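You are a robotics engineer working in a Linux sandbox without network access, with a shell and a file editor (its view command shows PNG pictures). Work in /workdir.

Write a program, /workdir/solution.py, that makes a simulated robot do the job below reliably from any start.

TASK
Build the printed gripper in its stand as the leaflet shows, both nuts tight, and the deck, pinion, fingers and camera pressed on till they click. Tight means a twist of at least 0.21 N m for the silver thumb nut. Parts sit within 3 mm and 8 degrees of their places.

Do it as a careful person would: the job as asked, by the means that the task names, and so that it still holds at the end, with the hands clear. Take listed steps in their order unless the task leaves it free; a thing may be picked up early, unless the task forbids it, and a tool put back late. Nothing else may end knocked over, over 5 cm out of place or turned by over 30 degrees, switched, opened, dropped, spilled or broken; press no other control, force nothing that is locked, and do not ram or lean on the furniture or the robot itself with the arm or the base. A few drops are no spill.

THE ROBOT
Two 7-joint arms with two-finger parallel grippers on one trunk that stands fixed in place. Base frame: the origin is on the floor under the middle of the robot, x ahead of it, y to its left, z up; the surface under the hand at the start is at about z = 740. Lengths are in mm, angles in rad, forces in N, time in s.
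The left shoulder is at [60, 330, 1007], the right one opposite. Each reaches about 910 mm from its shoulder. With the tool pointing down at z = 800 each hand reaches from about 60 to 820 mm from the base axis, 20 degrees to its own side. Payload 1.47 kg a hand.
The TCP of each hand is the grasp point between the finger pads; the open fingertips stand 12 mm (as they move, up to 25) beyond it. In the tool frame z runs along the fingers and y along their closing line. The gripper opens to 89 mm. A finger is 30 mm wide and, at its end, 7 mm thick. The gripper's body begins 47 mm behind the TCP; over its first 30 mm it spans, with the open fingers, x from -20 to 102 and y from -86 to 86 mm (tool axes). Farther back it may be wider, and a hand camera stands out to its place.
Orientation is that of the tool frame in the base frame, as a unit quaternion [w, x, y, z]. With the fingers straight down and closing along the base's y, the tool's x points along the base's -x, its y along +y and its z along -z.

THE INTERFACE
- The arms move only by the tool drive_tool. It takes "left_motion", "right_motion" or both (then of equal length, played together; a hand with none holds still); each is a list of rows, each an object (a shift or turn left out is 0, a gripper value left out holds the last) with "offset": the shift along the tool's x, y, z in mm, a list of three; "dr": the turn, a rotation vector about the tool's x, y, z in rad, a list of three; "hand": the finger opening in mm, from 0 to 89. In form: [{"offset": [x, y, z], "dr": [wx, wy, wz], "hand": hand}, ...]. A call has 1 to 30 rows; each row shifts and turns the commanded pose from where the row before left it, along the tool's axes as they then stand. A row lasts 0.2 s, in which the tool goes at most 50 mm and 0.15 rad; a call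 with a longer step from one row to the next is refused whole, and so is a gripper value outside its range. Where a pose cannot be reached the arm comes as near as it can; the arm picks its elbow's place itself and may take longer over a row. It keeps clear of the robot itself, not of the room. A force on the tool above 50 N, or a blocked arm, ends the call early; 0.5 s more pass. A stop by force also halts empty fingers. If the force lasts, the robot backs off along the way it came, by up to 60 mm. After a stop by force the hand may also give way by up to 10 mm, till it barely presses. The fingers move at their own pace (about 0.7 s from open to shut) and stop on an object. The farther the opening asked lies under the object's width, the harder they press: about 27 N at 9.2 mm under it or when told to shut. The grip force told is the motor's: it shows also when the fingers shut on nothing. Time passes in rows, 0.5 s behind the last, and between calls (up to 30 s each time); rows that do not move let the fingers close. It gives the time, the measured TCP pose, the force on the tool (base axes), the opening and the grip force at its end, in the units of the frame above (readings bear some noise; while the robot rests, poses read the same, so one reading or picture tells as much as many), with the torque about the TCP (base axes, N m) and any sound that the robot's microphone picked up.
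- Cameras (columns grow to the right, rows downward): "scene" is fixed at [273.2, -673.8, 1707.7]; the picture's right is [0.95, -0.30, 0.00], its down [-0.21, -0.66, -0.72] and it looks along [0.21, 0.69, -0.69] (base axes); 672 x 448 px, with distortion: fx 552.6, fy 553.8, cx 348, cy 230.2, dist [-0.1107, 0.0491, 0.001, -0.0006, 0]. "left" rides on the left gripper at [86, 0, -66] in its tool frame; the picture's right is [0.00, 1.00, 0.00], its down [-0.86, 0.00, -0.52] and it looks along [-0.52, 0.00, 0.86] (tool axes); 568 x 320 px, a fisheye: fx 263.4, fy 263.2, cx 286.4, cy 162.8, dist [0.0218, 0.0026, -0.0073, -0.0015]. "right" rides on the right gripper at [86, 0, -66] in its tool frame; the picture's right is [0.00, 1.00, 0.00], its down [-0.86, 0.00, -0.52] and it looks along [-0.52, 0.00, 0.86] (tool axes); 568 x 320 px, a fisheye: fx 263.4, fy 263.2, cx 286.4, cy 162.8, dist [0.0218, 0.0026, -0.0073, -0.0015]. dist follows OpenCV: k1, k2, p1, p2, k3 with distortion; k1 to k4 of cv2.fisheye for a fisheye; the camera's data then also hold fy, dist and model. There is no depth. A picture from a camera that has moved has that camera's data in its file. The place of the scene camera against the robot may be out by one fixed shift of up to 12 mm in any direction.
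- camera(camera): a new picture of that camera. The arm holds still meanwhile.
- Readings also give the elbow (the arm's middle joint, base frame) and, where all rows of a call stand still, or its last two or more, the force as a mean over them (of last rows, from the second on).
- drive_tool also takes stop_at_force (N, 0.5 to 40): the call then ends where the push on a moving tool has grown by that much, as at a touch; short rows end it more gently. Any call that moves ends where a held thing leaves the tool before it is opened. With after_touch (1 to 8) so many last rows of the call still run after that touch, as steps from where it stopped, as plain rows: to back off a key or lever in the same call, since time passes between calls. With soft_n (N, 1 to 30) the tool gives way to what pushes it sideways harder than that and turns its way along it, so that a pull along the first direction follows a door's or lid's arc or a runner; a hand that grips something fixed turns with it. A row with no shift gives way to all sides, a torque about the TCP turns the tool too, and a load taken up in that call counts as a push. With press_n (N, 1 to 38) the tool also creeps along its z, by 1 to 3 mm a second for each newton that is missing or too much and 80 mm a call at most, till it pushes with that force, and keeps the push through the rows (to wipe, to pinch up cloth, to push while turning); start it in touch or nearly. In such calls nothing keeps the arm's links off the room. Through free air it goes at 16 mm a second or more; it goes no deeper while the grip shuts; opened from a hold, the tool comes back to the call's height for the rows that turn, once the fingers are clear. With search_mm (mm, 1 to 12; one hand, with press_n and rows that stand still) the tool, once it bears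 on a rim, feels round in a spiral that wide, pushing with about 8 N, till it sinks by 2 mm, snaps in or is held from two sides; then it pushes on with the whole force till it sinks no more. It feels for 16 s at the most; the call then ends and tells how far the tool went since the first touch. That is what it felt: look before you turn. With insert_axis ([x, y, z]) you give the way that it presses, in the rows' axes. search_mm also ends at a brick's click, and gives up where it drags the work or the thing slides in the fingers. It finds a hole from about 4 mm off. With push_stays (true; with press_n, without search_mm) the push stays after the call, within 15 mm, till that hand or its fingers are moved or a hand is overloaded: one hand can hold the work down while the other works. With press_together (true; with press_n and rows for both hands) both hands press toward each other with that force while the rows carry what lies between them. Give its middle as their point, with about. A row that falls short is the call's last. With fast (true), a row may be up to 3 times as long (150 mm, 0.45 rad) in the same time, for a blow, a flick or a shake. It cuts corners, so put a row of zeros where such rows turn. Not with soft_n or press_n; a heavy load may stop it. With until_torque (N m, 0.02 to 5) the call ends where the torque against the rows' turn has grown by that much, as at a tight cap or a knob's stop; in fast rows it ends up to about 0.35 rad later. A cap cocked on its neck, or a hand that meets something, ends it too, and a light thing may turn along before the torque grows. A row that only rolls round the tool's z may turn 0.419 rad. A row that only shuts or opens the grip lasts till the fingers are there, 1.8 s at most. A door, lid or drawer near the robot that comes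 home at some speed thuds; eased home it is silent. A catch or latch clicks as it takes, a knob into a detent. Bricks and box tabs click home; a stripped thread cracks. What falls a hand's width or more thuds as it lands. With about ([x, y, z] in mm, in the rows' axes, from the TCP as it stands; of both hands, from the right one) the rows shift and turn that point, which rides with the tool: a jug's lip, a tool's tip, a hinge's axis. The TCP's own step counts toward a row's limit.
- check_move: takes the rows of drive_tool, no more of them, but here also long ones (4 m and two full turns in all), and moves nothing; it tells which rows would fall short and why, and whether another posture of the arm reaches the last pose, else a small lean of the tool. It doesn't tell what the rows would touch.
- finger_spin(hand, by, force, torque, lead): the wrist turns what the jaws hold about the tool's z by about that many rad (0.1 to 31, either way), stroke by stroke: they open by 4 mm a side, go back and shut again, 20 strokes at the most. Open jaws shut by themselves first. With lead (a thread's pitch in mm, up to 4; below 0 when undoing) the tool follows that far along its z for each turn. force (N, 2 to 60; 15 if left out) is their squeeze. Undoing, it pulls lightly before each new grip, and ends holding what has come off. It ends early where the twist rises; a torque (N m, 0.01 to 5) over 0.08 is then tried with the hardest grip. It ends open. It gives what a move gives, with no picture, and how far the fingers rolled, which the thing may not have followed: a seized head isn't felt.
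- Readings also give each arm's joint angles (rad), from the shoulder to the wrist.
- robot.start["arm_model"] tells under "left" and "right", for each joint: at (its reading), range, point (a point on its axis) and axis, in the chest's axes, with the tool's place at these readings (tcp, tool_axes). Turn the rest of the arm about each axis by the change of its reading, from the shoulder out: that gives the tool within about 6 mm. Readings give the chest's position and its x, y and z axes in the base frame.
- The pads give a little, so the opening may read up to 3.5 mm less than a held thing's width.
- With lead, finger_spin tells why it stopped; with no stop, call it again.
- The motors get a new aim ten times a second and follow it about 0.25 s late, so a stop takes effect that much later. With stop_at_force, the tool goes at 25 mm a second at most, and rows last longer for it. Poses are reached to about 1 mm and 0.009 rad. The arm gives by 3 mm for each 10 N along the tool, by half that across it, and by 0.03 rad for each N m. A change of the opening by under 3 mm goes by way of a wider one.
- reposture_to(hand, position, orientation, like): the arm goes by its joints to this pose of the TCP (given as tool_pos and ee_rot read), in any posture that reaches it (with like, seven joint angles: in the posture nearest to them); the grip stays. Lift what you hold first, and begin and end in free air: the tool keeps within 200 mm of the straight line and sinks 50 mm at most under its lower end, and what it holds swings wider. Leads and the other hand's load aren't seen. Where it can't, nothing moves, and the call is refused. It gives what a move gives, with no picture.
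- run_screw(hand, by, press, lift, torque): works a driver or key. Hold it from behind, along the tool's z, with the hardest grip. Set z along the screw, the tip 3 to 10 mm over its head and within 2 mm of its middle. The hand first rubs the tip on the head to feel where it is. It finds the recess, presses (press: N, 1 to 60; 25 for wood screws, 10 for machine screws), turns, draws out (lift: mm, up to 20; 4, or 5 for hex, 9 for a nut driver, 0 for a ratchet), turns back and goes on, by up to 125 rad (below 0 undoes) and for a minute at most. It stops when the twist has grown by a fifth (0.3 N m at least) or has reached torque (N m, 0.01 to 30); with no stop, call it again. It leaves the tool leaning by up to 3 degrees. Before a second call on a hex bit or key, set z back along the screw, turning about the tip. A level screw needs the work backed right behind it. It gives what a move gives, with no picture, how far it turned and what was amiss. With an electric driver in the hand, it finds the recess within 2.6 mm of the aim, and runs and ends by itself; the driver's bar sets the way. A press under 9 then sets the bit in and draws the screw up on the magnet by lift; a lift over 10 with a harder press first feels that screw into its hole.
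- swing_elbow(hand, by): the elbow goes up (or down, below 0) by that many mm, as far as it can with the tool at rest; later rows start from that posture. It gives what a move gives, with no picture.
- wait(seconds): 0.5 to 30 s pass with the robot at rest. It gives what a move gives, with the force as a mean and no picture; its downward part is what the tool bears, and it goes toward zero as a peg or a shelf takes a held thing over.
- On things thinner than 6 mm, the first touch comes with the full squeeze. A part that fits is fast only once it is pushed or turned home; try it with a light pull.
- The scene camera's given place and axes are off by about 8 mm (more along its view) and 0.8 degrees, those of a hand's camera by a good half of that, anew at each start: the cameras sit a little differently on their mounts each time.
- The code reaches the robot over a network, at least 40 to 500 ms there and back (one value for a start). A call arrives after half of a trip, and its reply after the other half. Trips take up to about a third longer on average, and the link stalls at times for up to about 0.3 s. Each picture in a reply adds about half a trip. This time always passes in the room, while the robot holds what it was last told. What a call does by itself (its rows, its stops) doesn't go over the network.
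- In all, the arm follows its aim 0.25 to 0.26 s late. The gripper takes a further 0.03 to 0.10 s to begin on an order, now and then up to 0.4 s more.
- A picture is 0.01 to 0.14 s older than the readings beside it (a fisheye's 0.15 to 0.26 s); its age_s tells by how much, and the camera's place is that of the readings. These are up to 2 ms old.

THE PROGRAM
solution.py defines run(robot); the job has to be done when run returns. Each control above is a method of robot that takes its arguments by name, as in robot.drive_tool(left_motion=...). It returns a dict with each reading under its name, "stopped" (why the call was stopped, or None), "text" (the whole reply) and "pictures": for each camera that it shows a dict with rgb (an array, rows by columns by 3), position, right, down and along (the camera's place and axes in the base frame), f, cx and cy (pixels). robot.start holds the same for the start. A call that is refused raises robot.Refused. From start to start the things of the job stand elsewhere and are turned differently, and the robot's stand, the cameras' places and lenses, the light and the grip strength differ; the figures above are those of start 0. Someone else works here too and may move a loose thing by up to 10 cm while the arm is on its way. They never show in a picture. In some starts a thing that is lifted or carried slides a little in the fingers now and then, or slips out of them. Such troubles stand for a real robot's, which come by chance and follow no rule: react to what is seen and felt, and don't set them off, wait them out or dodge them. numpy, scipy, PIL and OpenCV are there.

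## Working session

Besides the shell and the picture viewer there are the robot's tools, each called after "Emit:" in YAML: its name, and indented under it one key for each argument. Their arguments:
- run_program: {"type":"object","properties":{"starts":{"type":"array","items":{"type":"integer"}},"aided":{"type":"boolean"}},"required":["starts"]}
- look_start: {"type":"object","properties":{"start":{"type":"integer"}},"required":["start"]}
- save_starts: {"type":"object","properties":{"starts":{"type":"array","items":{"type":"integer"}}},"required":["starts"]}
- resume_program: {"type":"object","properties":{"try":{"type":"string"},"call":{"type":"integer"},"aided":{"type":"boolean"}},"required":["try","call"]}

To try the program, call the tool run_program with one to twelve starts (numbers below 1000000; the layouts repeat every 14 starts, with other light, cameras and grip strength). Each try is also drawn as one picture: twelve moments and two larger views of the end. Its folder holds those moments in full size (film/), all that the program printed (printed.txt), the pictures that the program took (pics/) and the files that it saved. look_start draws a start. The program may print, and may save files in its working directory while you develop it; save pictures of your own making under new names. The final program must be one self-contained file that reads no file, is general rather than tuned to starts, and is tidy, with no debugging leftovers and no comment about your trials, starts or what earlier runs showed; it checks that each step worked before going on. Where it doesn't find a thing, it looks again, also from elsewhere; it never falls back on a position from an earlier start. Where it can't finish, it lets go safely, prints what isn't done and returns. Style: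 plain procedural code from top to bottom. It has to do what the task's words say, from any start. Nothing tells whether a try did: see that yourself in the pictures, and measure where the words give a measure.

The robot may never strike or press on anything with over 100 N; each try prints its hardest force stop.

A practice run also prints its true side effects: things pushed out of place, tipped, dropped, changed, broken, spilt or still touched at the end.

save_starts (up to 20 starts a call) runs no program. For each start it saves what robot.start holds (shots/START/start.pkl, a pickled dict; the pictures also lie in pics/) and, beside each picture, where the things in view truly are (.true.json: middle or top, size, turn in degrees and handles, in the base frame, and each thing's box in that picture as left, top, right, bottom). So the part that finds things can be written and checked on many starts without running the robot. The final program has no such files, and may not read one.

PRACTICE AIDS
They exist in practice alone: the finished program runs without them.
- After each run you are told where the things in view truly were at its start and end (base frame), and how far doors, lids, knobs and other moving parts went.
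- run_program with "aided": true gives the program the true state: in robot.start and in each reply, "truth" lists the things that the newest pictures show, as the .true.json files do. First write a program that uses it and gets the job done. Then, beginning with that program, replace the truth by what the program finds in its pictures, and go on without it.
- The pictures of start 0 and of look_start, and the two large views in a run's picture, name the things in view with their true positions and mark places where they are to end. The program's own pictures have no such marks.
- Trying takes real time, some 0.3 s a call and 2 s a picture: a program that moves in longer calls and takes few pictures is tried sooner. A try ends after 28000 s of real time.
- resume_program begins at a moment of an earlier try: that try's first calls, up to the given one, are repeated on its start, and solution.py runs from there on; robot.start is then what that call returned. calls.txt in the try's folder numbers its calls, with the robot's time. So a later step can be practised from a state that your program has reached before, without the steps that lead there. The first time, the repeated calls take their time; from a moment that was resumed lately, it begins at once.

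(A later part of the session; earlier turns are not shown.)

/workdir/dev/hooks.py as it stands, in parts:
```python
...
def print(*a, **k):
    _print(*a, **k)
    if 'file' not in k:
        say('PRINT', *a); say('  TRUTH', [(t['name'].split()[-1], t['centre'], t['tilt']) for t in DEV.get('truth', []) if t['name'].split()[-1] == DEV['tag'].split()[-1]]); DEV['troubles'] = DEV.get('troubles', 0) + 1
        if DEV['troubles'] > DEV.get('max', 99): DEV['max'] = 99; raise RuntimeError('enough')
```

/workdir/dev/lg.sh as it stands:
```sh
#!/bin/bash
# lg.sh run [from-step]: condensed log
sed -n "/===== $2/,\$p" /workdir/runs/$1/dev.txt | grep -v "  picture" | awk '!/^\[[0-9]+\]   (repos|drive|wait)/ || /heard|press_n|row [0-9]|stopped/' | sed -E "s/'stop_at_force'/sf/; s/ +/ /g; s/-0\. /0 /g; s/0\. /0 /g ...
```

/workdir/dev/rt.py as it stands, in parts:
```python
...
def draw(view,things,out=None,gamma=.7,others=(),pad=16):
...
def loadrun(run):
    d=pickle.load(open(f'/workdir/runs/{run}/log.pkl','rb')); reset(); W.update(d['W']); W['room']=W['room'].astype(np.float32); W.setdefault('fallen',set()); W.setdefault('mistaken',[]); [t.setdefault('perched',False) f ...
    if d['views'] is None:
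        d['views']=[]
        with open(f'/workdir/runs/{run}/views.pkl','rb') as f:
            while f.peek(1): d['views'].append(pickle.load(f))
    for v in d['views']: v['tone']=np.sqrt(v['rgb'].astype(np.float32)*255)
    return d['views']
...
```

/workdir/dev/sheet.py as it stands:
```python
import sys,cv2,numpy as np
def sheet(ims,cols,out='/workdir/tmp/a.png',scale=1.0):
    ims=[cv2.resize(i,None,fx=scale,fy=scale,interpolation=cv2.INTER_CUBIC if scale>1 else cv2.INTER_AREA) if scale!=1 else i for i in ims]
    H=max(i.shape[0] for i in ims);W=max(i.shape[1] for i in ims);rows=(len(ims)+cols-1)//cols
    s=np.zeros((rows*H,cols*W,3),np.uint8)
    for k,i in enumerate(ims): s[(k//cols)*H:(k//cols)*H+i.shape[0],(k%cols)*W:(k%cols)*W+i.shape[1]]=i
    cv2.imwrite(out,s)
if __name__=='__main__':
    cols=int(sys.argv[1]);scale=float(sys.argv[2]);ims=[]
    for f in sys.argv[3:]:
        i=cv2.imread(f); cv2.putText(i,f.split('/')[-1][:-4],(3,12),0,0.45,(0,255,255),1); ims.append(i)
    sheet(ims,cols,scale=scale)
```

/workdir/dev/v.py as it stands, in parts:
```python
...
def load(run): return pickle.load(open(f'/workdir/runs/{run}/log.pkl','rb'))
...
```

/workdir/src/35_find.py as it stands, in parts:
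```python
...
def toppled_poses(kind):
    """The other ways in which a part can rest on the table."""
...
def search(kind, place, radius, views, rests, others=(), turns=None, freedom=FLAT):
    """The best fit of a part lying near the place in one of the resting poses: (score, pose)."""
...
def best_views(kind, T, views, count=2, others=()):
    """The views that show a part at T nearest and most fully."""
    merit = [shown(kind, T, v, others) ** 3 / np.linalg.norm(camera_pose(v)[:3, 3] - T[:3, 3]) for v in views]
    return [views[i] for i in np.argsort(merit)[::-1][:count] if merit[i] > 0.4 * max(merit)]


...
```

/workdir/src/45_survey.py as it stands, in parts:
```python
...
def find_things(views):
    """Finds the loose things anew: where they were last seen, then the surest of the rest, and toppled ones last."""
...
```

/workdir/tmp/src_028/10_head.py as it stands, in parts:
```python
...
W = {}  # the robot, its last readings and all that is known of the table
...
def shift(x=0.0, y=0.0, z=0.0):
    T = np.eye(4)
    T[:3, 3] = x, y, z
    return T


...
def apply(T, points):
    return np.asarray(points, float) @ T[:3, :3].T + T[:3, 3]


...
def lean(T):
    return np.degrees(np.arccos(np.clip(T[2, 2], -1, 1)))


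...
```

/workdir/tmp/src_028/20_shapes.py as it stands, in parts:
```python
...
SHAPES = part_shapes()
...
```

```bash
cd /workdir/dev; cat > q4.py <<'E'
import rt
from rt import *
import sys,re,time
run='028_start47'
pics=[]
for l in open(f'/workdir/runs/{run}/dev.txt'):
    m=re.search(r'picture (\d+):(.*)',l)
    if m: pics.append(int(m[1]))
    if l.startswith('[176] found'): break
V=loadrun(run); W['read']=pickle.load(open('/workdir/shots/0/start.pkl','rb')); W['built']={'stand':W['built']['stand']}
views=[V[i] for i in pics[-9:]]; W['things']=[dict(t) for t in views[-1]['things']]; W['mistaken']=[]
c=rt.candidates
def cand(kind,*a):
    r=c(kind,*a); print(kind,a[2],a[4],[(round(float(s),2),apply(T,SHAPES[kind]['middle']).round().tolist(),round(lean(T))) for s,T in r]); return r
rt.candidates=cand
find_things(views)
print([ (T[2,:3].round(2)) for T,_ in toppled_poses('case')])
T=shift(432,128,740); b=best_views('case',T,views,3)
sheet([draw(v,[('case',T)],400) for v in b],3,'/workdir/tmp/o.png')
E
python3 q4.py; dev/lg.sh 2>/dev/null; sed -n '/^\[256\] insp/,/^\[275\]/p' ../runs/028_start47/dev.txt | cut -c1-170
```

```text
case 2 False [(0.15, [781.0, 115.0, 764.0], 0), (0.21, [791.0, -92.0, 764.0], 0)]
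cover 2 False [(0.81, [427.0, -159.0, 743.0], 0), (0.16, [560.0, -332.0, 757.0], 0)]
finger 2 False [(0.53, [393.0, 163.0, 769.0], 0)]
case 6 False [(0.15, [781.0, 115.0, 764.0], 0), (0.21, [791.0, -92.0, 764.0], 0), (0.19, [588.0, -246.0, 764.0], 0), (0.13, [658.0, -254.0, 764.0], 0), (0.28, [432.0, 131.0, 764.0], 0), (0.04, [401.0, 363.0, 764.0], 0)]
finger 6 False [(0.53, [393.0, 163.0, 769.0], 0)]
case 4 True [(0.27, [789.0, 130.0, 764.0], 165), (0.27, [792.0, -98.0, 764.0], 180), (0.23, [581.0, -245.0, 768.0], 90), (0.21, [657.0, -252.0, 764.0], 180)]
case 4 False [(0.15, [781.0, 115.0, 764.0], 0), (0.21, [791.0, -92.0, 764.0], 0), (0.19, [588.0, -246.0, 764.0], 0), (0.13, [658.0, -254.0, 764.0], 0)]
case 4 True [(0.27, [789.0, 130.0, 764.0], 165), (0.27, [792.0, -98.0, 764.0], 180), (0.23, [581.0, -245.0, 768.0], 90), (0.21, [657.0, -252.0, 764.0], 180)]
[array([1., 0., 0.]), array([-0., -1.,  0.]), array([-0.,  1.,  0.]), array([-1.,  0.,  0.]), array([-0.02, -0.26, -0.97]), array([-0.02,  0.27, -0.96]), array([-0.,  0., -1.])]
[256] inspect case 0.6 [434. 150.] lean 90 moved 0.2
[257]   drive l n=1  [432.8, 126.6, 834.9] F [-0.3, 0.4, 0.5] M [0.0, -0.02, -0.02] w 65.7 0.1  
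[258]   drive l n=15 {'stop_at_force': 8} [432.5, 127.9, 773.6] F [-0.4, 0.8, -0.5] M [0.0, 0.0, 0.01] w 65.7 0.1  
[259]   drive l n=1  [432.5, 127.0, 774.9] F [0.0, -0.9, 2.3] M [-0.01, 0.07, 0.02] w 56.2 26.9  
[261]   picture 64:case
[262]   drive l n=7  [433.4, 125.8, 843.8] F [0.4, -0.6, 0.3] M [-0.02, -0.02, -0.02] w 56.1 26.2  
[263]   repos l n=0  [433.5, 125.3, 869.0] F [-0.3, -0.3, -0.8] M [-0.03, 0.01, 0.02] w 56.1 26.2  
[264]   repos l n=0  [482.2, 268.2, 869.4] F [0.3, 0.5, -0.7] M [0.03, -0.03, -0.01] w 56.1 25.5  
[265]   repos l n=0  [482.0, 267.8, 834.6] F [0.5, 0.5, 0.0] M [0.0, -0.03, -0.02] w 56.1 25.9  
[267]   picture 65:case
[268]   drive l n=17 {'stop_at_force': 5} [481.6, 268.2, 768.9] F [-0.3, 0.3, 0.5] M [0.03, 0.0, -0.02] w 56.1 25.4  
[269]   drive l n=12 {'stop_at_force': 3} [481.7, 268.2, 768.8] F [0.6, -0.5, 1.5] M [-0.03, 0.09, -0.01] w 56.1 25.6 row 6: TOUCH 
[270]   drive l n=1  [481.7, 268.2, 768.7] F [-0.5, 0.7, -0.2] M [-0.01, -0.02, -0.01] w 64.1 0.1  
[271]   drive l n=7  [480.9, 267.8, 832.7] F [0.4, -0.5, 0.2] M [-0.02, 0.01, -0.01] w 64.1 0.1  
[272]   drive l n=1  [480.9, 267.9, 832.5] F [0.5, -0.7, -0.2] M [0.02, 0.01, 0.0] w 88.9 0.1  
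[273]   repos l n=0  [480.2, 267.7, 869.6] F [1.1, -0.7, -0.4] M [-0.02, -0.01, -0.02] w 88.9 0.0  
[274]   repos l n=0  [469.9, 279.8, 844.5] F [0.3, 0.6, 0.6] M [0.0, -0.03, 0.04] w 88.9 0.1  
[276]   picture 66:case
[277]   repos l n=0  [488.8, 261.2, 844.1] F [0.1, -0.2, -0.8] M [-0.03, 0.0, 0.02] w 88.9 0.1  
[279]   picture 67:case
[280]   repos l n=0  [470.0, 242.9, 844.5] F [-0.2, -1.3, -1.2] M [-0.04, 0.02, 0.03] w 88.9 0.0  
[282]   picture 68:case
[282] study case 7s 0.63 [449. 248. 764.] lean 0 TRUE [([449.0, 249.0, 764.0], 0)]
[282] plan_fetch case 0s ('left', 'tilt', 0, 'w', 56, 'to', array([470., 260.]), 'lean', 0)
[283]   drive l n=1  [470.0, 242.9, 844.5] F [0.0, -0.8, -0.6] M [0.01, 0.0, 0.01] w 66.0 0.0  
[284]   repos l n=0  [448.9, 249.2, 829.9] F [0.6, -0.2, -0.4] M [0.01, 0.0, -0.04] w 66.0 0.1  
[286]   picture 69:case
[286] inspect case 0.66 [449. 248.] lean 0 moved 0.2
[287]   drive l n=1  [448.4, 249.3, 829.7] F [-1.1, 0.6, 0.4] M [0.05, -0.01, 0.02] w 66.0 0.0  
[288]   drive l n=13 {'stop_at_force': 8} [448.9, 248.9, 778.9] F [-0.5, -0.3, -0.9] M [0.01, -0.01, -0.01] w 66.0 0.1  
[289]   drive l n=1  [448.9, 248.9, 779.4] F [1.2, 0.4, 0.2] M [-0.01, 0.04, 0.0] w 56.1 24.8  
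[291]   picture 70:case
[292]   drive l n=3  [448.2, 249.2, 785.2] F [0.3, 0.2, -0.7] M [0.0, 0.03, 0.01] w 56.1 25.2  
[293] is_caught False 0 [('left_force', [0.4, 0.7, -0.3]), ('left_mean force', [0.02, -0.04, -0.39]), ('left_finger_force', 25.4)]
[294]   drive l n=7  [448.1, 250.0, 849.7] F [-0.6, 0.1, 0.5] M [-0.01, 0.0, -0.01] w 56.1 25.0  
[295]   repos l n=0  [470.1, 261.8, 849.0] F [0.1, -0.3, 0.7] M [-0.02, 0.04, 0.01] w 56.1 25.0  
[297]   picture 71:case
[298]   drive l n=17 {'stop_at_force': 5} [470.2, 261.9, 784.0] F [0.7, -0.1, -0.2] M [0.0, -0.01, 0.01] w 56.1 24.7  
[299]   drive l n=12 {'stop_at_force': 3} [470.1, 261.4, 779.4] F [0.8, 1.6, 0.3] M [0.02, 0.01, 0.03] w 56.1 25.6 row 7: TOUCH 
[300]   drive l n=1  [470.2, 261.5, 779.4] F [-0.4, -1.5, -0.2] M [0.02, -0.03, -0.02] w 64.1 0.1  
[301]   drive l n=6  [470.1, 261.7, 830.9] F [-0.3, -0.4, -0.8] M [0.01, 0.02, -0.04] w 64.1 0.1  
[302]   drive l n=1  [470.1, 261.8, 830.9] F [-0.5, 0.1, -0.5] M [-0.02, -0.03, 0.02] w 88.6 0.1  
[303]   repos l n=0  [470.5, 279.4, 844.9] F [-0.4, 0.1, -0.4] M [-0.02, -0.04, 0.02] w 88.6 0.0  
[305]   picture 72:case
[306]   repos l n=0  [488.8, 261.1, 844.7] F [0.3, 0.3, -0.6] M [0.04, -0.03, -0.01] w 88.6 0.1  
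[308]   picture 73:case
[309]   repos l n=0  [470.1, 243.3, 845.3] F [0.1, 0.5, 0.3] M [0.01, -0.01, 0.0] w 88.6 0.0  
[311]   picture 74:case
[311] study case 5s 0.65 [470. 260. 764.] lean 0 TRUE [([470.0, 262.0, 764.0], 0)]
[312]   drive l n=1  [470.2, 243.4, 845.2] F [-0.5, -0.2, -0.1] M [-0.03, 0.0, -0.01] w 68.0 0.0  
[313]   repos l n=0  [470.5, 261.2, 828.5] F [0.8, -0.6, 0.6] M [0.0, 0.0, 0.01] w 68.0 0.0  
[315]   picture 75:case
[315] inspect case 0.62 [470. 261.] lean 0 moved 0.6
[316]   drive l n=1  [470.6, 261.4, 828.3] F [-0.2, 0.4, -0.2] M [0.01, 0.01, -0.01] w 68.0 0.1  
[317]   drive l n=12 {'stop_at_force': 8} [470.3, 260.9, 783.1] F [0.1, -0.3, 0.2] M [0.01, -0.02, -0.03] w 68.0 0.1  
[318]   drive l n=1  [470.3, 260.9, 783.3] F [0.0, -0.3, -0.2] M [0.0, 0.0, -0.04] w 55.8 24.7  
[320]   picture 76:case
[321]   drive l n=7  [470.3, 259.9, 851.8] F [0.1, -0.1, 1.0] M [-0.01, 0.02, -0.01] w 55.8 24.9  
[322]   repos l n=0  [605.0, 140.0, 852.9] F [0.0, -0.3, -0.5] M [0.0, 0.02, -0.01] w 55.8 24.9  
[324]   picture 77:case
[324] line_up [-0.2  0.1 -0. ]
[326]   drive l n=13 {'stop_at_force': 5} [605.9, 140.3, 802.9] F [0.0, 0.5, -0.4] M [-0.01, -0.05, -0.01] w 55.8 25.0  
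[327]   drive l n=18 {'stop_at_force': 5} [605.3, 139.9, 791.5] F [-0.3, -0.2, 0.2] M [0.0, -0.01, -0.01] w 55.8 25.5 row 18: TOUCH 
[327] off [0.5 0.1 0.2]
[328]   drive l n=1  [605.3, 139.9, 791.4] F [0.2, 0.2, -0.2] M [0.02, -0.01, -0.03] w 63.1 0.0  
[329]   drive l n=5  [605.4, 139.8, 834.2] F [-0.4, 1.3, 0.4] M [0.01, -0.02, 0.0] w 63.1 0.1  
[331]   picture 78:case
[332]   drive l n=1  [605.8, 139.7, 834.2] F [0.2, 0.2, -0.5] M [0.0, 0.03, 0.03] w 88.7 0.1  
[333]   repos l n=0  [620.6, 155.6, 847.7] F [-0.6, 0.2, -0.7] M [-0.06, 0.0, 0.01] w 88.7 0.0  
[335]   picture 79:case
[336]   repos l n=0  [620.7, 125.3, 848.4] F [0.5, -0.1, -0.1] M [0.03, 0.02, -0.01] w 88.7 0.0  
[338]   picture 80:case
[338] seen_at [ 0.5  0.3 -0.2] 0.66
[338] is_astray case False 2s 3 0.49 0.51 [ 0.6  0.5  0.3  0.2  0.1 -0.2]
[338]    truth case [-0.8  0.2 31.9] yaw -0.0 tilt 0 [748.0, 796.0]
[338] CHECKPOINT case cpu 124s 258 MB 13:57:49
[338] ===== motor
[339]   drive l n=1  [620.7, 125.2, 848.5] F [-0.2, -0.8, 0.2] M [-0.01, 0.02, 0.01] w 47.0 0.1  
[340]   repos l n=0  [468.4, -2.9, 832.4] F [-0.4, -1.4, 0.0] M [0.01, 0.0, -0.01] w 47.0 0.0  
[342]   picture 81:motor
[342] inspect motor 0.59 [468.  -4.] lean 0 moved 0.5
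[343]   drive l n=1  [468.4, -2.8, 832.4] F [0.2, 0.3, 0.5] M [0.01, -0.03, -0.01] w 47.0 0.1  
[344]   drive l n=14 {'stop_at_force': 8} [468.3, -2.9, 778.8] F [0.1, -0.1, 0.4] M [0.02, 0.02, -0.01] w 47.0 0.1  
[345]   drive l n=1  [468.3, -2.9, 779.1] F [1.0, 0.5, 0.1] M [-0.01, 0.0, -0.01] w 34.5 26.5  
[347]   picture 82:motor
[348]   drive l n=7  [468.7, -2.0, 849.1] F [0.2, 0.3, -2.2] M [0.01, 0.02, 0.02] w 34.5 26.4  
[349]   repos l n=0  [605.4, 138.8, 865.4] F [-0.4, -0.8, -1.1] M [0.0, -0.01, 0.0] w 34.5 26.7  
[351]   picture 83:motor
[351] line_up [ 0.1  0.1 -0. ]
[353]   drive l n=7 {'stop_at_force': 5} [604.5, 139.2, 838.8] F [0.8, 0.1, -2.0] M [0.03, 0.03, 0.0] w 34.5 27.1  
[354]   drive l n=30 {'stop_at_force': 5} [605.7, 138.8, 796.2] F [-0.1, -0.8, -1.7] M [-0.01, 0.0, -0.01] w 34.5 26.5 row 29: TOUCH 
[354] off [ 0.2 -0.1  4.1]
[355]   drive l n=7 {'press_n': 10, 'soft_n': 2} [604.6, 139.9, 792.1] F [-2.0, 0.4, 4.2] M [0.06, 0.04, 0.02] w 34.5 26.9  
[356]   repos l n=0  [604.7, 139.9, 792.2] F [-0.1, -0.1, 0.7] M [0.01, -0.05, -0.01] w 34.5 26.1  
[356] off [-0.6  1.   0.1]
[357]   drive l n=1  [604.7, 139.9, 792.1] F [-0.5, -0.2, -0.6] M [0.04, 0.05, 0.04] w 42.3 0.0  
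[358]   drive l n=5  [605.3, 140.6, 832.6] F [0.0, 0.2, -0.4] M [0.03, 0.01, -0.01] w 42.3 0.0  
[360]   picture 84:motor
[361]   drive l n=1  [605.3, 140.3, 832.7] F [0.5, -0.8, 0.0] M [-0.01, 0.0, -0.02] w 88.7 0.1  
[362]   repos l n=0  [620.6, 155.7, 852.9] F [0.3, -0.2, -0.2] M [-0.03, 0.0, -0.02] w 88.7 0.2  
[364]   picture 85:motor
[365]   repos l n=0  [620.8, 124.4, 853.3] F [0.3, 0.5, -0.6] M [-0.02, 0.02, -0.01] w 88.7 0.1  
[367]   picture 86:motor
[367] seen_at [0.5 0.1 0.1] 0.72
[367] is_astray motor False 1s 3 0.4 0.41 [ 0.5  0.   0.3 -0.2 -0.1 -0.1]
[367]    truth motor [-0.8  0.2 42.9] yaw 179.0 tilt 0 [753.0, 813.0]
[367] CHECKPOINT motor cpu 127s 258 MB 13:58:33
[367] ===== deck
[368]   drive l n=1  [620.8, 124.5, 853.3] F [-0.8, -0.7, -0.4] M [0.02, 0.02, 0.02] w 25.9 0.1  
[369]   repos l n=0  [414.3, 96.4, 845.2] F [-0.3, 0.0, 0.3] M [0.01, -0.02, 0.01] w 25.9 0.0  
[371]   picture 87:deck
[371] inspect finger 0.64 [430.  89.] lean 0 moved 0.2
[372]   drive l n=1  [414.7, 97.3, 844.8] F [0.0, -1.4, -0.5] M [-0.03, 0.0, -0.01] w 25.9 0.1  
[373]   drive l n=13 {'stop_at_force': 8} [413.8, 97.2, 797.7] F [-0.3, -0.4, 0.6] M [0.04, -0.01, -0.02] w 25.9 0.1  
[374]   drive l n=1  [413.8, 97.3, 797.8] F [-0.7, 0.7, 0.1] M [-0.02, 0.0, -0.03] w 16.1 26.9  
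[376]   picture 88:deck
[377]   drive l n=8  [412.9, 97.8, 866.9] F [0.5, -0.5, -0.8] M [0.0, 0.01, 0.03] w 16.1 26.4  
[377] LOST reposture_to reposture_to was refused: it found no way there; nothing moved None [412.9, 97.8, 866.9] [260.2, -369.6, 930.2] 670.6
[378]   repos l n=0  [467.7, 163.3, 868.0] F [-1.3, 0.0, -0.5] M [-0.01, 0.01, 0.03] w 16.1 26.4  
[379]   repos l n=0  [542.8, 250.9, 898.8] F [-0.2, 0.3, -0.9] M [0.04, 0.01, -0.01] w 16.1 27.2  
[380]   repos l n=0  [543.4, 250.2, 838.5] F [-0.2, 0.5, -0.8] M [0.02, 0.0, 0.02] w 16.1 26.5  
[382]   picture 89:deck
[383]   drive l n=17 {'stop_at_force': 5} [543.5, 250.6, 773.8] F [-0.6, -0.2, -0.4] M [-0.02, -0.03, -0.04] w 16.1 26.5  
[384]   drive l n=12 {'stop_at_force': 3} [544.0, 250.5, 768.4] F [-0.3, 0.6, 1.2] M [-0.01, -0.04, 0.02] w 16.1 26.8 row 12: TOUCH 
[385]   drive l n=1  [543.4, 250.9, 768.6] F [0.0, 0.0, 0.8] M [0.02, 0.04, -0.04] w 24.0 0.0  
[386]   drive l n=7  [542.0, 249.9, 836.1] F [0.0, -0.2, -0.4] M [0.0, -0.01, 0.01] w 24.0 0.1  
[386] HIDDEN finger [-73. -17.  13.  91.  52. -91.]
[386] HIDE no way board
[387]   drive l n=1  [542.3, 250.1, 836.1] F [0.1, -0.7, 0.5] M [-0.03, 0.03, 0.0] w 36.1 0.1  
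[388]   repos l n=0  [688.8, 177.2, 868.9] F [0.8, 0.6, 0.7] M [0.02, 0.0, 0.02] w 36.1 0.0  
[389]   repos l n=0  [689.6, 177.4, 838.1] F [-0.2, 0.3, 0.3] M [-0.03, 0.02, -0.01] w 36.1 0.0  
[391]   picture 90:deck
[391] inspect camera 0.62 [694. 177.] lean 0 moved 0.5
[392]   drive l n=1  [689.2, 177.4, 837.6] F [-0.3, -0.5, -0.4] M [-0.04, 0.0, 0.0] w 36.1 0.1  
[393]   drive l n=17 {'stop_at_force': 8} [689.2, 178.4, 769.7] F [0.9, 0.2, -0.3] M [-0.01, 0.03, -0.03] w 36.1 0.1  
[394]   drive l n=1  [689.2, 178.3, 769.9] F [-0.2, -0.4, -0.1] M [-0.01, 0.0, 0.02] w 26.2 25.1  
[396]   picture 91:deck
[397]   drive l n=7  [689.0, 179.0, 839.7] F [0.2, 0.3, -0.8] M [0.0, 0.01, 0.01] w 26.2 25.4  
[398]   repos l n=0  [668.9, 124.0, 839.0] F [-0.4, 0.0, 0.3] M [0.03, 0.0, 0.02] w 26.2 25.4  
[400]   picture 92:deck
[401]   drive l n=17 {'stop_at_force': 5} [668.8, 124.5, 773.9] F [0.1, 0.1, 0.1] M [-0.04, -0.01, 0.0] w 26.2 25.1  
[402]   drive l n=12 {'stop_at_force': 3} [669.1, 123.6, 769.9] F [0.5, 0.2, 0.9] M [-0.03, -0.01, 0.01] w 26.2 24.8 row 10: TOUCH 
[403]   drive l n=1  [669.0, 123.7, 769.8] F [0.3, -0.2, 0.8] M [-0.01, 0.0, -0.03] w 33.8 0.0  
[404]   drive l n=7  [667.4, 123.4, 836.7] F [0.5, 0.2, -1.4] M [-0.04, 0.01, -0.01] w 33.8 0.1  
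[404] HIDDEN camera [  15.   59.    0.    0.    0. -105.]
[405]   drive l n=1  [667.5, 123.4, 837.1] F [-0.8, 0.1, -0.1] M [0.0, -0.01, -0.02] w 66.0 0.0  
[406]   repos l n=0  [755.8, 315.5, 829.0] F [0.4, 0.0, 0.0] M [0.0, 0.0, -0.01] w 66.0 0.2  
[408]   picture 93:deck
[408] inspect deck 0.82 [748. 355.] lean 0 moved 0.5
[409]   drive l n=1  [755.8, 315.3, 829.1] F [0.5, -0.1, -0.5] M [0.02, 0.03, 0.02] w 66.0 0.0  
[410]   drive l n=16 {'stop_at_force': 8} [756.2, 314.9, 765.1] F [-0.8, 0.4, 0.1] M [-0.01, 0.01, 0.06] w 66.0 0.0  
[411]   drive l n=1  [756.0, 314.9, 765.4] F [-0.9, 0.3, 0.7] M [-0.05, -0.11, -0.02] w 54.0 26.9  
[413]   picture 94:deck
[414]   drive l n=7  [756.5, 314.6, 833.8] F [0.0, -0.2, -1.0] M [-0.07, 0.0, 0.0] w 54.0 26.2  
[415]   repos l n=0  [604.6, 98.6, 868.5] F [0.1, 0.1, -1.5] M [-0.05, 0.01, 0.0] w 54.0 26.7  
[417]   picture 95:deck
[417] line_up [ 0.  0. -0.]
[419]   drive l n=7 {'stop_at_force': 5} [606.3, 100.3, 842.9] F [0.7, 0.5, -1.0] M [-0.05, 0.01, -0.01] w 54.0 26.7  
[420]   drive l n=30 {'stop_at_force': 5} [605.8, 98.9, 819.5] F [0.1, 0.5, -1.7] M [-0.05, 0.0, -0.01] w 54.0 26.8 row 26: TOUCH 
[420] off [0.5 0.1 3.9]
[421]   drive l n=7 {'press_n': 6, 'soft_n': 2} [605.8, 98.9, 815.3] F [-2.6, 0.7, 5.5] M [-0.04, 0.09, 0.14] w 54.0 26.8  heard=snap
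[422]   repos l n=0  [605.5, 99.5, 815.6] F [-1.1, -1.6, -2.3] M [-0.16, 0.03, 0.05] w 54.0 26.6  
[422] off [ 0.   0.7 -0.1]
[423]   drive l n=1  [605.6, 99.0, 815.6] F [0.0, 0.3, -0.9] M [0.01, 0.03, -0.01] w 60.5 0.0  
[424]   drive l n=4  [605.0, 98.8, 848.5] F [-0.7, -0.4, 0.8] M [0.03, 0.01, -0.03] w 60.5 0.1  
[426]   picture 96:deck
[426] seen_at [-0.6 -0.1  0.2] 0.79
[426]    truth deck [-1.8 -1.8 64.9] yaw -0.0 tilt 0 [790.0, 820.0]
[426] CHECKPOINT deck cpu 131s 258 MB 14:00:02
[426] ===== pinion
[426] plan_fetch pinion 0s ('left', 'tilt', 15, 'w', 16.2, 'to', array([450.,  20.]), 'lean', 0)
[427]   drive l n=1  [604.9, 98.8, 848.2] F [-1.1, 0.6, -0.4] M [-0.05, 0.01, -0.01] w 26.3 0.1  
[428]   repos l n=0  [582.8, 407.7, 869.8] F [0.7, -0.7, -0.8] M [-0.01, -0.02, 0.01] w 26.3 0.1  
[429]   repos l n=0  [583.6, 408.5, 838.3] F [0.0, 0.8, 0.2] M [0.01, -0.02, -0.03] w 26.3 0.0  
[431]   picture 97:pinion
[431] inspect pinion 0.68 [586. 410.] lean 0 moved 0.7
[432]   drive l n=1  [584.2, 407.6, 838.3] F [0.1, 0.4, -0.6] M [0.0, -0.02, 0.01] w 26.3 0.1  
[433]   drive l n=16 {'stop_at_force': 8} [584.2, 407.6, 774.7] F [0.1, 0.0, 0.5] M [0.0, 0.02, -0.01] w 26.3 0.1  
[434]   drive l n=1  [584.4, 407.7, 776.6] F [-0.8, 0.1, 2.4] M [-0.01, -0.03, -0.02] w 16.0 21.8  
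[436]   picture 98:pinion
[437]   drive l n=8  [584.3, 407.8, 846.1] F [0.0, -0.5, 1.0] M [0.01, 0.01, 0.01] w 16.0 22.6  
< truncated lines 191-778 >
...2.8, 0.8, 8.6] M [-0.03, -0.11, -0.01] w 35.8 25.1  
[971]   repos l n=0  [656.2, 139.1, 851.2] F [-1.4, 0.1, 1.8] M [0.02, 0.01, 0.01] w 35.8 25.4  
[971] off [ 7.4 -0.6  9.8]
[972]   drive l n=3  [655.9, 139.1, 857.9] F [0.2, -0.2, -0.1] M [0.05, 0.01, 0.03] w 35.8 25.5  
[973] is_caught False 0.1 [('left_force', [0.7, -1.2, -0.3]), ('left_mean force', [0.42, 0.2, 0.15]), ('left_finger_force', 25.8)]
[973] off [ 7.1 -0.5 16.1]
[974]   drive l n=1  [656.2, 140.2, 858.6] F [0.7, 0.2, -0.4] M [0.01, -0.04, 0.02] w 35.8 25.3  
[975]   drive l n=2 {'stop_at_force': 5} [648.2, 140.2, 858.7] F [-0.5, -0.6, -0.3] M [-0.02, -0.02, 0.04] w 35.8 25.4  
[976]   drive l n=23 {'stop_at_force': 5} [648.9, 140.6, 843.8] F [-0.2, -0.5, 0.9] M [-0.03, 0.04, -0.01] w 35.8 24.8 row 23: TOUCH 
[976] off [-0.   0.9  2.4]
[977]   drive l n=7 {'press_n': 10, 'soft_n': 2} [652.8, 139.9, 842.0] F [1.6, 0.3, 8.8] M [0.0, 0.08, 0.0] w 35.8 24.9  
[978]   repos l n=0  [652.3, 140.0, 842.5] F [-0.6, 1.1, 0.9] M [0.01, 0.04, 0.02] w 35.8 25.6  
[978] off [3.3 0.2 1.1]
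[979]   drive l n=7 {'press_n': 20, 'soft_n': 2} [660.8, 139.6, 838.7] F [0.4, 2.1, 19.2] M [0.04, 0.63, -0.08] w 35.8 25.5  
[980]   repos l n=0  [660.5, 139.6, 839.1] F [-0.7, 0.1, 0.7] M [-0.04, 0.02, -0.01] w 35.8 24.9  
[980] off [ 9.9 -0.1 -2. ]
[981]   drive l n=3  [661.0, 140.1, 844.6] F [-0.9, -0.3, -0.4] M [0.01, 0.08, 0.02] w 35.8 25.3  
[982] is_caught False 0.1 [('left_force', [-2.0, -0.2, 0.3]), ('left_mean force', [-1.26, -0.3, 0.25]), ('left_finger_force', 25.4)]
[982] off [10.1  0.3  3.7]
[983]   drive l n=4  [661.1, 139.8, 858.0] F [0.0, 0.4, 0.4] M [0.0, 0.01, 0.0] w 35.8 25.0  
[983] PRINT board: the board did not go in
[983]   TRUTH [('board', [653.0, 140.0, 828.0], 11)]
[984]   repos l n=0  [661.2, 139.8, 857.9] F [-0.9, 0.1, 0.8] M [0.01, 0.02, 0.01] w 35.8 25.1  
[985]   drive l n=3  [661.2, 139.7, 883.5] F [-0.2, 0.5, -0.2] M [-0.01, 0.0, 0.0] w 35.8 24.9  
[986]   repos l n=0  [661.2, 139.9, 938.8] F [0.3, 0.0, 0.4] M [-0.01, 0.02, 0.03] w 35.8 25.1  
[987]   repos l n=0  [469.6, 12.8, 938.0] F [0.1, 0.8, -0.7] M [-0.02, 0.0, -0.02] w 35.8 24.7  
[988]   repos l n=0  [470.1, 12.8, 857.9] F [1.0, -0.3, 0.5] M [0.01, 0.0, -0.01] w 35.8 25.3  
[990]   picture 183:board
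[991]   drive l n=17 {'stop_at_force': 5} [470.2, 13.1, 792.3] F [1.6, 0.5, 0.8] M [-0.01, 0.0, -0.03] w 35.8 25.5  
[992]   drive l n=12 {'stop_at_force': 3} [470.9, 12.8, 790.1] F [-0.1, 0.0, -0.1] M [0.03, 0.03, -0.02] w 35.8 25.6 row 8: TOUCH 
[993]   drive l n=1  [469.3, 12.5, 789.9] F [-0.3, 1.0, 0.7] M [0.0, -0.04, -0.02] w 44.2 0.2  
[994]   drive l n=5  [468.7, 12.6, 834.5] F [-0.1, 0.6, -0.6] M [0.02, -0.02, 0.01] w 44.2 0.0  
[995]   repos r n=0  [260.1, -370.0, 930.9] F [0.2, 0.0, 0.2] M [-0.01, -0.03, 0.02] w 51.4 0.0  
[996]   drive r n=1  [260.1, -370.0, 930.9] F [-0.2, -0.1, 0.1] M [0.02, 0.03, 0.02] w 59.7 0.0  
[997]   drive l n=1  [468.8, 12.5, 834.3] F [0.9, 0.6, -0.3] M [-0.01, -0.01, 0.04] w 88.4 0.1  
[998]   drive r n=1  [260.1, -370.0, 930.9] F [0.1, 1.0, 0.8] M [-0.02, -0.01, -0.01] w 88.5 0.1  
[999]   repos l n=0  [330.2, 290.9, 999.7] F [-0.4, -0.8, 0.2] M [0.01, 0.03, 0.01] w 88.4 0.0  
[1000]   repos r n=0  [380.6, -159.4, 933.6] F [-0.1, 0.3, 0.5] M [0.0, -0.01, -0.02] w 88.5 0.1  
[1002]   picture 184:board
[1003]   repos r n=0  [549.7, -159.7, 933.5] F [-0.8, -0.2, -0.4] M [-0.02, 0.0, -0.02] w 88.5 0.1  
[1005]   picture 185:board
[1006]   repos r n=0  [720.6, -159.6, 932.8] F [0.2, 0.2, -0.1] M [0.0, 0.02, 0.03] w 88.5 0.1  
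[1008]   picture 186:board
[1009]   repos r n=0  [260.1, -369.8, 930.6] F [1.0, 0.3, 0.0] M [0.0, 0.0, 0.02] w 88.5 0.1  
[1010]   repos l n=0  [380.7, 60.8, 932.0] F [0.2, 0.6, 0.7] M [-0.03, 0.05, -0.01] w 88.4 0.1  
[1012]   picture 187:board
[1013]   repos l n=0  [551.2, 61.3, 932.3] F [-0.1, -0.2, -0.2] M [-0.05, -0.01, 0.01] w 88.4 0.0  
[1015]   picture 188:board
[1016]   repos l n=0  [721.2, 60.5, 932.3] F [-0.7, 0.3, -0.3] M [-0.01, 0.0, -0.01] w 88.4 0.0  
[1018]   picture 189:board
[1019]   repos l n=0  [720.7, 271.0, 933.3] F [-0.1, -0.2, 0.8] M [0.0, 0.07, 0.01] w 88.4 0.1  
[1021]   picture 190:board
[1022]   repos l n=0  [550.9, 270.6, 932.9] F [0.5, 0.3, 0.4] M [0.0, 0.01, 0.02] w 88.4 0.1  
[1024]   picture 191:board
[1025]   repos l n=0  [381.0, 270.8, 932.5] F [-0.8, 0.2, 0.1] M [0.03, 0.01, -0.03] w 88.4 0.0  
[1027]   picture 192:board
[1027] found 1s [('camera', [685.0, 68.0], 0, 0.68), ('block', [791.0, -100.0], 0, 0.66), ('mast', [796.0, -132.0], 0, 0.66), ('board', [471.0, -67.0], 90, 0.66)] missing
[1028]   drive l n=1  [381.3, 270.8, 932.7] F [-0.4, 0.6, 0.5] M [0.01, 0.01, 0.0] w 88.4 0.1  
[1029]   repos l n=0  [471.2, -28.5, 827.8] F [0.9, -0.6, 0.5] M [0.01, -0.01, -0.02] w 88.4 0.0  
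[1031]   picture 193:board
[1032]   repos l n=0  [489.7, -45.8, 827.2] F [-1.4, -0.3, 0.1] M [-0.01, 0.0, 0.0] w 88.4 0.0  
[1034]   picture 194:board
[1035]   repos l n=0  [471.1, -64.6, 828.2] F [0.1, -0.3, 0.4] M [-0.01, 0.01, -0.01] w 88.4 0.1  
[1037]   picture 195:board
[1037] study board 1s 0.68 [470. -47. 747.] lean 90 TRUE [([471.0, -46.0, 746.0], 90)]
[1038]   drive r n=1  [260.3, -369.8, 930.3] F [0.2, -0.1, 0.0] M [-0.01, 0.01, 0.0] w 48.0 0.1  
[1039]   repos l n=0  [330.5, 291.1, 999.6] F [-0.7, -0.2, -0.5] M [-0.01, -0.02, -0.02] w 88.4 0.0  
[1040]   repos r n=0  [471.0, -65.1, 834.0] F [-0.3, -0.1, 0.1] M [-0.03, -0.01, 0.0] w 48.0 0.0  
[1042]   picture 196:board
[1042] inspect board 0.78 [471. -66.] lean 90 moved 1.2
[1043]   drive r n=1  [470.9, -63.1, 834.0] F [0.2, -0.2, -1.0] M [0.0, -0.01, 0.03] w 48.0 0.1  
[1044]   drive r n=17 {'stop_at_force': 8} [471.8, -63.4, 766.0] F [0.0, 0.4, -0.5] M [0.01, -0.01, -0.05] w 48.0 0.0  
[1045]   drive r n=1  [471.7, -63.4, 766.1] F [0.0, -0.6, 0.0] M [-0.01, 0.0, -0.03] w 35.8 25.3  
[1047]   picture 197:board
[1048]   drive r n=7  [471.0, -63.8, 834.2] F [-0.9, 0.9, 0.2] M [0.02, -0.03, 0.05] w 35.8 24.7  
[1049]   drive l n=1  [330.5, 291.0, 999.4] F [-0.3, -0.5, -0.5] M [-0.01, -0.01, 0.01] w 49.9 0.0  
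[1050]   repos r n=0  [470.9, -63.9, 900.1] F [0.2, -0.4, -0.3] M [-0.01, -0.03, 0.02] w 35.8 25.1  
[1051]   repos r n=0  [450.9, -19.4, 932.2] F [0.2, -0.6, 0.0] M [0.03, -0.02, 0.01] w 35.8 24.4  
[1053]   picture 198:board
[1054]   repos l n=0  [450.8, -9.8, 1068.3] F [0.4, 0.0, -0.2] M [0.03, 0.01, -0.01] w 49.9 0.0  
[1055]   drive l n=3  [450.0, -8.6, 1011.5] F [0.1, 0.2, 1.1] M [-0.01, -0.02, 0.0] w 49.9 0.1  
[1057]   picture 199:board
[1058]   drive l n=1  [450.9, -8.1, 1008.7] F [0.5, 1.0, 0.5] M [-0.01, 0.0, 0.02] w 49.9 0.0  
[1059]   drive l n=11 {'stop_at_force': 5} [452.0, -8.0, 978.2] F [-0.7, 0.8, -0.5] M [0.0, 0.03, -0.01] w 49.9 0.1  
[1060]   drive l n=1  [451.3, -8.5, 978.6] F [-1.0, 0.2, 0.3] M [0.01, 0.09, 0.03] w 36.1 26.0  
[1061]   drive r n=1  [450.9, -19.3, 932.0] F [-0.8, 0.2, 0.3] M [0.02, -0.03, -0.01] w 51.5 0.1  
[1062]   drive r n=4  [449.9, -88.4, 932.5] F [1.0, 0.7, -0.5] M [-0.03, -0.01, 0.01] w 51.5 0.0  
[1064]   picture 200:board
[1065]   repos r n=0  [260.2, -370.0, 930.5] F [-0.2, -0.6, 0.4] M [0.02, -0.03, 0.0] w 51.5 0.0  
[1066]   repos l n=0  [652.9, 140.2, 939.9] F [0.1, 0.5, 0.3] M [0.01, 0.0, -0.01] w 36.1 26.4  
[1067]   repos l n=0  [652.0, 140.5, 902.7] F [-0.1, -0.3, -0.1] M [-0.03, -0.01, -0.02] w 36.1 26.0  
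[1069]   picture 201:board
[1069] line_up [ 0.5 -0.6  0. ]
[1071]   drive l n=12 {'stop_at_force': 5} [651.3, 140.6, 857.1] F [-0.6, 1.0, -0.6] M [-0.01, -0.01, -0.01] w 36.1 26.1  
[1072]   drive l n=23 {'stop_at_force': 5} [651.3, 140.2, 841.9] F [-1.0, -0.9, 2.3] M [-0.05, 0.03, -0.03] w 36.1 26.0 row 22: TOUCH 
[1072] off [ 0.1 -0.1  0.8]
[1073]   drive l n=1  [650.5, 140.6, 841.3] F [0.3, 0.4, 0.4] M [-0.03, 0.0, 0.0] w 42.9 0.0  
[1074]   drive l n=4  [649.7, 140.7, 877.8] F [0.1, 0.4, -0.3] M [-0.01, 0.02, -0.01] w 42.9 0.0  
[1076]   picture 202:board
[1077]   drive l n=1  [649.8, 140.7, 877.9] F [-1.2, -0.5, 0.5] M [-0.01, 0.03, -0.01] w 88.8 0.0  
[1078]   repos l n=0  [650.1, 140.6, 900.1] F [-0.2, -0.7, -0.2] M [0.0, -0.01, -0.03] w 88.8 0.1  
[1079]   repos l n=0  [675.5, 173.9, 924.0] F [0.1, 0.6, -0.2] M [0.02, -0.02, 0.01] w 88.8 0.1  
[1081]   picture 203:board
[1082]   repos l n=0  [675.4, 105.5, 924.5] F [0.0, -0.2, 0.4] M [-0.03, -0.01, 0.01] w 88.8 0.1  
[1084]   picture 204:board
[1084] seen_at [-0.1  0.8  0. ] 0.55
[1084] is_astray board False 2s 3 0.38 0.52 [-0.4  1.2 -0.3 -0.7  0.5  0.6]
[1084]    truth board [-0.7 38.2 72.9] yaw -0.0 tilt 1 [793.0, 833.0]
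[1084] CHECKPOINT board cpu 188s 274 MB 14:25:26
[1084] ===== mast
[1084] plan_fetch mast 0s ('right', 'tilt', 15, 'w', 12, 'to', array([470.,  20.]), 'lean', 0)
[1085]   drive r n=1  [260.2, -369.8, 930.5] F [-1.6, 0.5, -0.1] M [0.0, -0.01, 0.02] w 21.7 0.1  
[1086]   repos l n=0  [330.1, 291.1, 999.5] F [0.1, -0.6, -0.4] M [-0.01, 0.0, -0.03] w 88.8 0.0  
[1087]   repos r n=0  [793.5, -131.9, 849.0] F [-0.2, 0.8, 0.1] M [-0.03, -0.01, 0.05] w 21.7 0.0  
[1089]   picture 205:mast
[1089] inspect mast 0.76 [ 798. -132.] lean 0 moved 1.3
[1090]   drive r n=1  [794.3, -131.7, 846.7] F [0.1, -0.2, 0.2] M [-0.03, 0.01, 0.0] w 21.7 0.1  
[1091]   drive r n=13 {'stop_at_force': 8} [795.6, -131.6, 796.1] F [-0.6, -1.0, 0.3] M [0.0, -0.04, 0.01] w 21.7 0.0  
[1092]   drive r n=1  [795.4, -131.6, 795.9] F [-0.4, 0.3, 0.1] M [0.02, 0.01, 0.03] w 12.1 25.3  
[1094]   picture 206:mast
[1095]   drive r n=7  [795.7, -131.2, 859.7] F [-0.3, -0.7, -0.2] M [-0.03, -0.04, -0.02] w 12.1 26.0  
[1096]   repos r n=0  [466.5, 20.2, 861.0] F [-0.3, -0.3, 0.7] M [-0.01, -0.02, -0.03] w 12.1 26.3  
[1098]   picture 207:mast
[1099]   drive r n=17 {'stop_at_force': 5} [467.4, 19.6, 796.2] F [0.6, 0.7, -0.3] M [-0.01, -0.01, -0.01] w 12.1 26.3  
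[1100]   drive r n=12 {'stop_at_force': 3} [467.1, 20.4, 791.9] F [-0.8, -0.4, 0.7] M [-0.01, -0.02, -0.01] w 12.1 26.3 row 10 (right hand): TOUCH 
[1101]   drive r n=1  [468.0, 20.0, 791.9] F [0.4, 0.9, -0.3] M [-0.01, -0.03, -0.03] w 20.1 0.1  
[1102]   drive r n=6  [468.5, 19.6, 844.6] F [-0.5, -0.6, 0.5] M [0.0, 0.01, -0.03] w 20.1 0.1  
[1103]   drive l n=1  [330.2, 291.0, 999.8] F [-0.1, 0.2, 0.1] M [-0.06, -0.03, 0.01] w 23.5 0.1  
[1104]   repos r n=0  [260.4, -369.7, 930.0] F [-0.3, -0.4, 0.1] M [0.04, 0.02, 0.0] w 20.1 0.0  
[1105]   repos l n=0  [462.7, 21.0, 841.8] F [0.3, -1.1, 0.5] M [0.04, -0.01, 0.0] w 23.5 0.0  
[1107]   picture 208:mast
[1107] inspect mast 0.64 [469.  19.] lean 0 moved 1.4
[1108]   drive l n=1  [462.4, 20.2, 842.3] F [-0.4, -0.1, 0.0] M [-0.01, -0.03, -0.01] w 23.5 0.0  
[1109]   drive l n=11 {'stop_at_force': 8} [463.1, 20.1, 801.4] F [-0.2, -0.6, 0.0] M [0.0, 0.0, 0.04] w 23.5 0.0  
[1110]   drive l n=1  [463.2, 20.1, 801.7] F [0.7, 0.4, -0.6] M [0.02, -0.01, 0.02] w 11.8 26.4  
[1112]   picture 209:mast
[1113]   drive l n=8  [464.4, 20.2, 871.2] F [0.1, 0.2, -0.6] M [0.0, -0.02, -0.03] w 11.8 26.0  
[1114]   repos l n=0  [561.3, 140.2, 897.7] F [-0.1, 0.9, -0.6] M [0.02, -0.02, 0.0] w 11.8 25.9  
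[1116]   picture 210:mast
[1116] line_up [ 0.4 -0.5 -0. ]
[1118]   drive l n=7 {'stop_at_force': 5} [561.2, 140.7, 871.3] F [-0.4, 0.3, -1.0] M [0.03, 0.0, 0.04] w 11.8 26.5  
[1119]   drive l n=23 {'stop_at_force': 5} [561.6, 140.1, 854.9] F [-0.6, 0.4, 0.6] M [0.0, -0.03, 0.03] w 11.8 25.8 row 21: TOUCH 
[1119] off [-0.4 -0.1 -0.3]
[1120]   drive l n=1  [561.6, 140.1, 854.8] F [-0.2, 0.5, -0.1] M [0.0, -0.02, 0.0] w 18.8 0.1  
[1121]   drive l n=4  [560.6, 140.7, 894.9] F [-0.6, -1.0, 0.0] M [0.0, -0.02, 0.04] w 18.8 0.0  
[1123]   picture 211:mast
[1124]   drive l n=1  [560.7, 140.7, 894.8] F [0.3, 0.5, 0.9] M [0.01, -0.03, 0.01] w 88.8 0.0  
[1125]   repos l n=0  [545.7, 118.4, 899.5] F [-0.5, 0.0, 0.0] M [-0.03, 0.01, 0.0] w 88.8 0.0  
[1126]   repos l n=0  [545.5, 118.3, 890.4] F [0.3, -0.2, 0.3] M [-0.01, -0.04, -0.01] w 88.8 0.0  
[1128]   picture 212:mast
[1129]   repos l n=0  [545.8, 162.4, 890.1] F [0.0, -0.3, -1.6] M [0.02, 0.02, 0.02] w 88.8 0.2  
[1131]   picture 213:mast
[1131] seen_at [-0.  -0.3 -0.9] 0.62
[1131] is_astray mast False 2s 3 0.54 0.59 [ 0.  -0.7 -0.6 -0.9 -0.8 -0.8]
[1131]    truth mast [ -0.8 -37.8  82.9] yaw -1.0 tilt 0 [793.0, 852.0]
[1131] CHECKPOINT mast cpu 193s 274 MB 14:26:35
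[1131] ===== camera
[1132]   drive l n=3  [545.2, 162.5, 914.9] F [0.6, 0.5, -0.3] M [0.01, 0.05, -0.02] w 88.8 0.0  
[1133]   drive l n=1  [545.3, 162.5, 915.1] F [0.1, 0.2, -0.3] M [0.0, 0.0, 0.0] w 37.5 0.2  
[1134]   repos l n=0  [685.5, 68.8, 899.1] F [0.4, -0.6, -0.8] M [0.02, -0.04, 0.01] w 37.5 0.1  
[1135]   repos l n=0  [685.8, 69.1, 835.0] F [0.7, 0.5, 0.3] M [0.01, -0.03, 0.0] w 37.5 0.0  
[1137]   picture 214:camera
[1137] inspect camera 0.61 [686.  68.] lean 0 moved 0.7
[1138]   drive l n=1  [686.5, 68.7, 834.6] F [-0.3, -0.4, -0.5] M [0.05, 0.0, 0.05] w 37.5 0.2  
[1139]   drive l n=17 {'stop_at_force': 8} [686.6, 68.5, 769.1] F [-0.8, -0.1, 0.2] M [0.01, 0.0, 0.01] w 37.5 0.1  
[1140]   drive l n=1  [686.8, 68.3, 769.2] F [0.3, 0.0, 1.8] M [-0.01, 0.03, -0.01] w 26.0 25.9  
[1142]   picture 215:camera
[1143]   drive l n=7  [686.4, 68.4, 838.7] F [-0.1, -0.7, 0.7] M [-0.01, -0.01, -0.01] w 26.0 26.2  
[1144]   repos l n=0  [686.5, 68.3, 898.9] F [0.5, -0.2, -0.2] M [0.0, -0.02, -0.01] w 26.0 25.4  
[1145]   repos l n=0  [568.5, 139.3, 921.5] F [0.1, 0.3, -0.4] M [0.0, 0.01, 0.04] w 26.0 25.8  
[1147]   picture 216:camera
[1147] line_up [-0.   0.3 -0. ]
[1149]   drive l n=9 {'stop_at_force': 5} [568.9, 140.3, 885.3] F [0.3, -0.2, -0.9] M [0.03, 0.01, -0.02] w 26.0 25.7  
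[1150]   drive l n=20 {'stop_at_force': 5} [568.9, 139.6, 872.2] F [-1.9, 0.0, 0.8] M [0.03, 0.06, 0.04] w 26.0 25.6 row 20: TOUCH heard=snap
[1150] off [ 0.7 -0.2  0.4]
[1151]   drive l n=1  [568.9, 139.6, 872.1] F [-0.2, -0.3, -0.5] M [0.0, 0.0, 0.0] w 32.7 0.0  
[1152]   drive l n=5  [569.6, 139.8, 919.9] F [0.8, 0.0, 0.3] M [0.01, -0.01, 0.01] w 32.7 0.0  
[1154]   picture 217:camera
[1154] seen_at [ 0.  -0.5  0. ] 0.66
[1154]    truth camera [ -0.8 -36.8 115.9] yaw -155.0 tilt 0 [843.0, 869.0]
[1154] CHECKPOINT camera cpu 194s 274 MB 14:27:11
[1155]   repos l n=0  [569.6, 139.8, 919.8] F [0.1, 0.5, 0.2] M [0.01, 0.0, 0.02] w 32.7 0.1  
[1156]   drive l n=1  [569.6, 139.8, 919.7] F [0.9, 0.7, -1.3] M [0.03, -0.02, -0.02] w 40.6 0.0  
[1157]   repos r n=0  [260.7, -369.6, 930.1] F [0.2, -0.6, -0.5] M [-0.01, 0.0, 0.01] w 20.1 0.1  
[1158]   drive r n=1  [260.7, -369.6, 930.1] F [0.7, -0.7, 0.5] M [0.03, 0.01, -0.01] w 27.7 0.1  
[1159]   repos l n=0  [330.1, 291.2, 998.9] F [0.2, -0.2, -0.1] M [0.0, -0.01, 0.02] w 40.6 0.0  
[1160]   repos l n=0  [330.1, 290.9, 999.7] F [0.1, 0.7, 0.7] M [-0.01, 0.02, 0.02] w 40.6 0.1  
[1161]   repos r n=0  [260.7, -369.6, 930.1] F [0.1, 0.8, 0.2] M [0.01, -0.01, 0.01] w 27.7 0.0  
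[1161] PRINT undone []
[1161]   TRUTH [('camera', [568.0, 140.0, 856.0], 0)]
```

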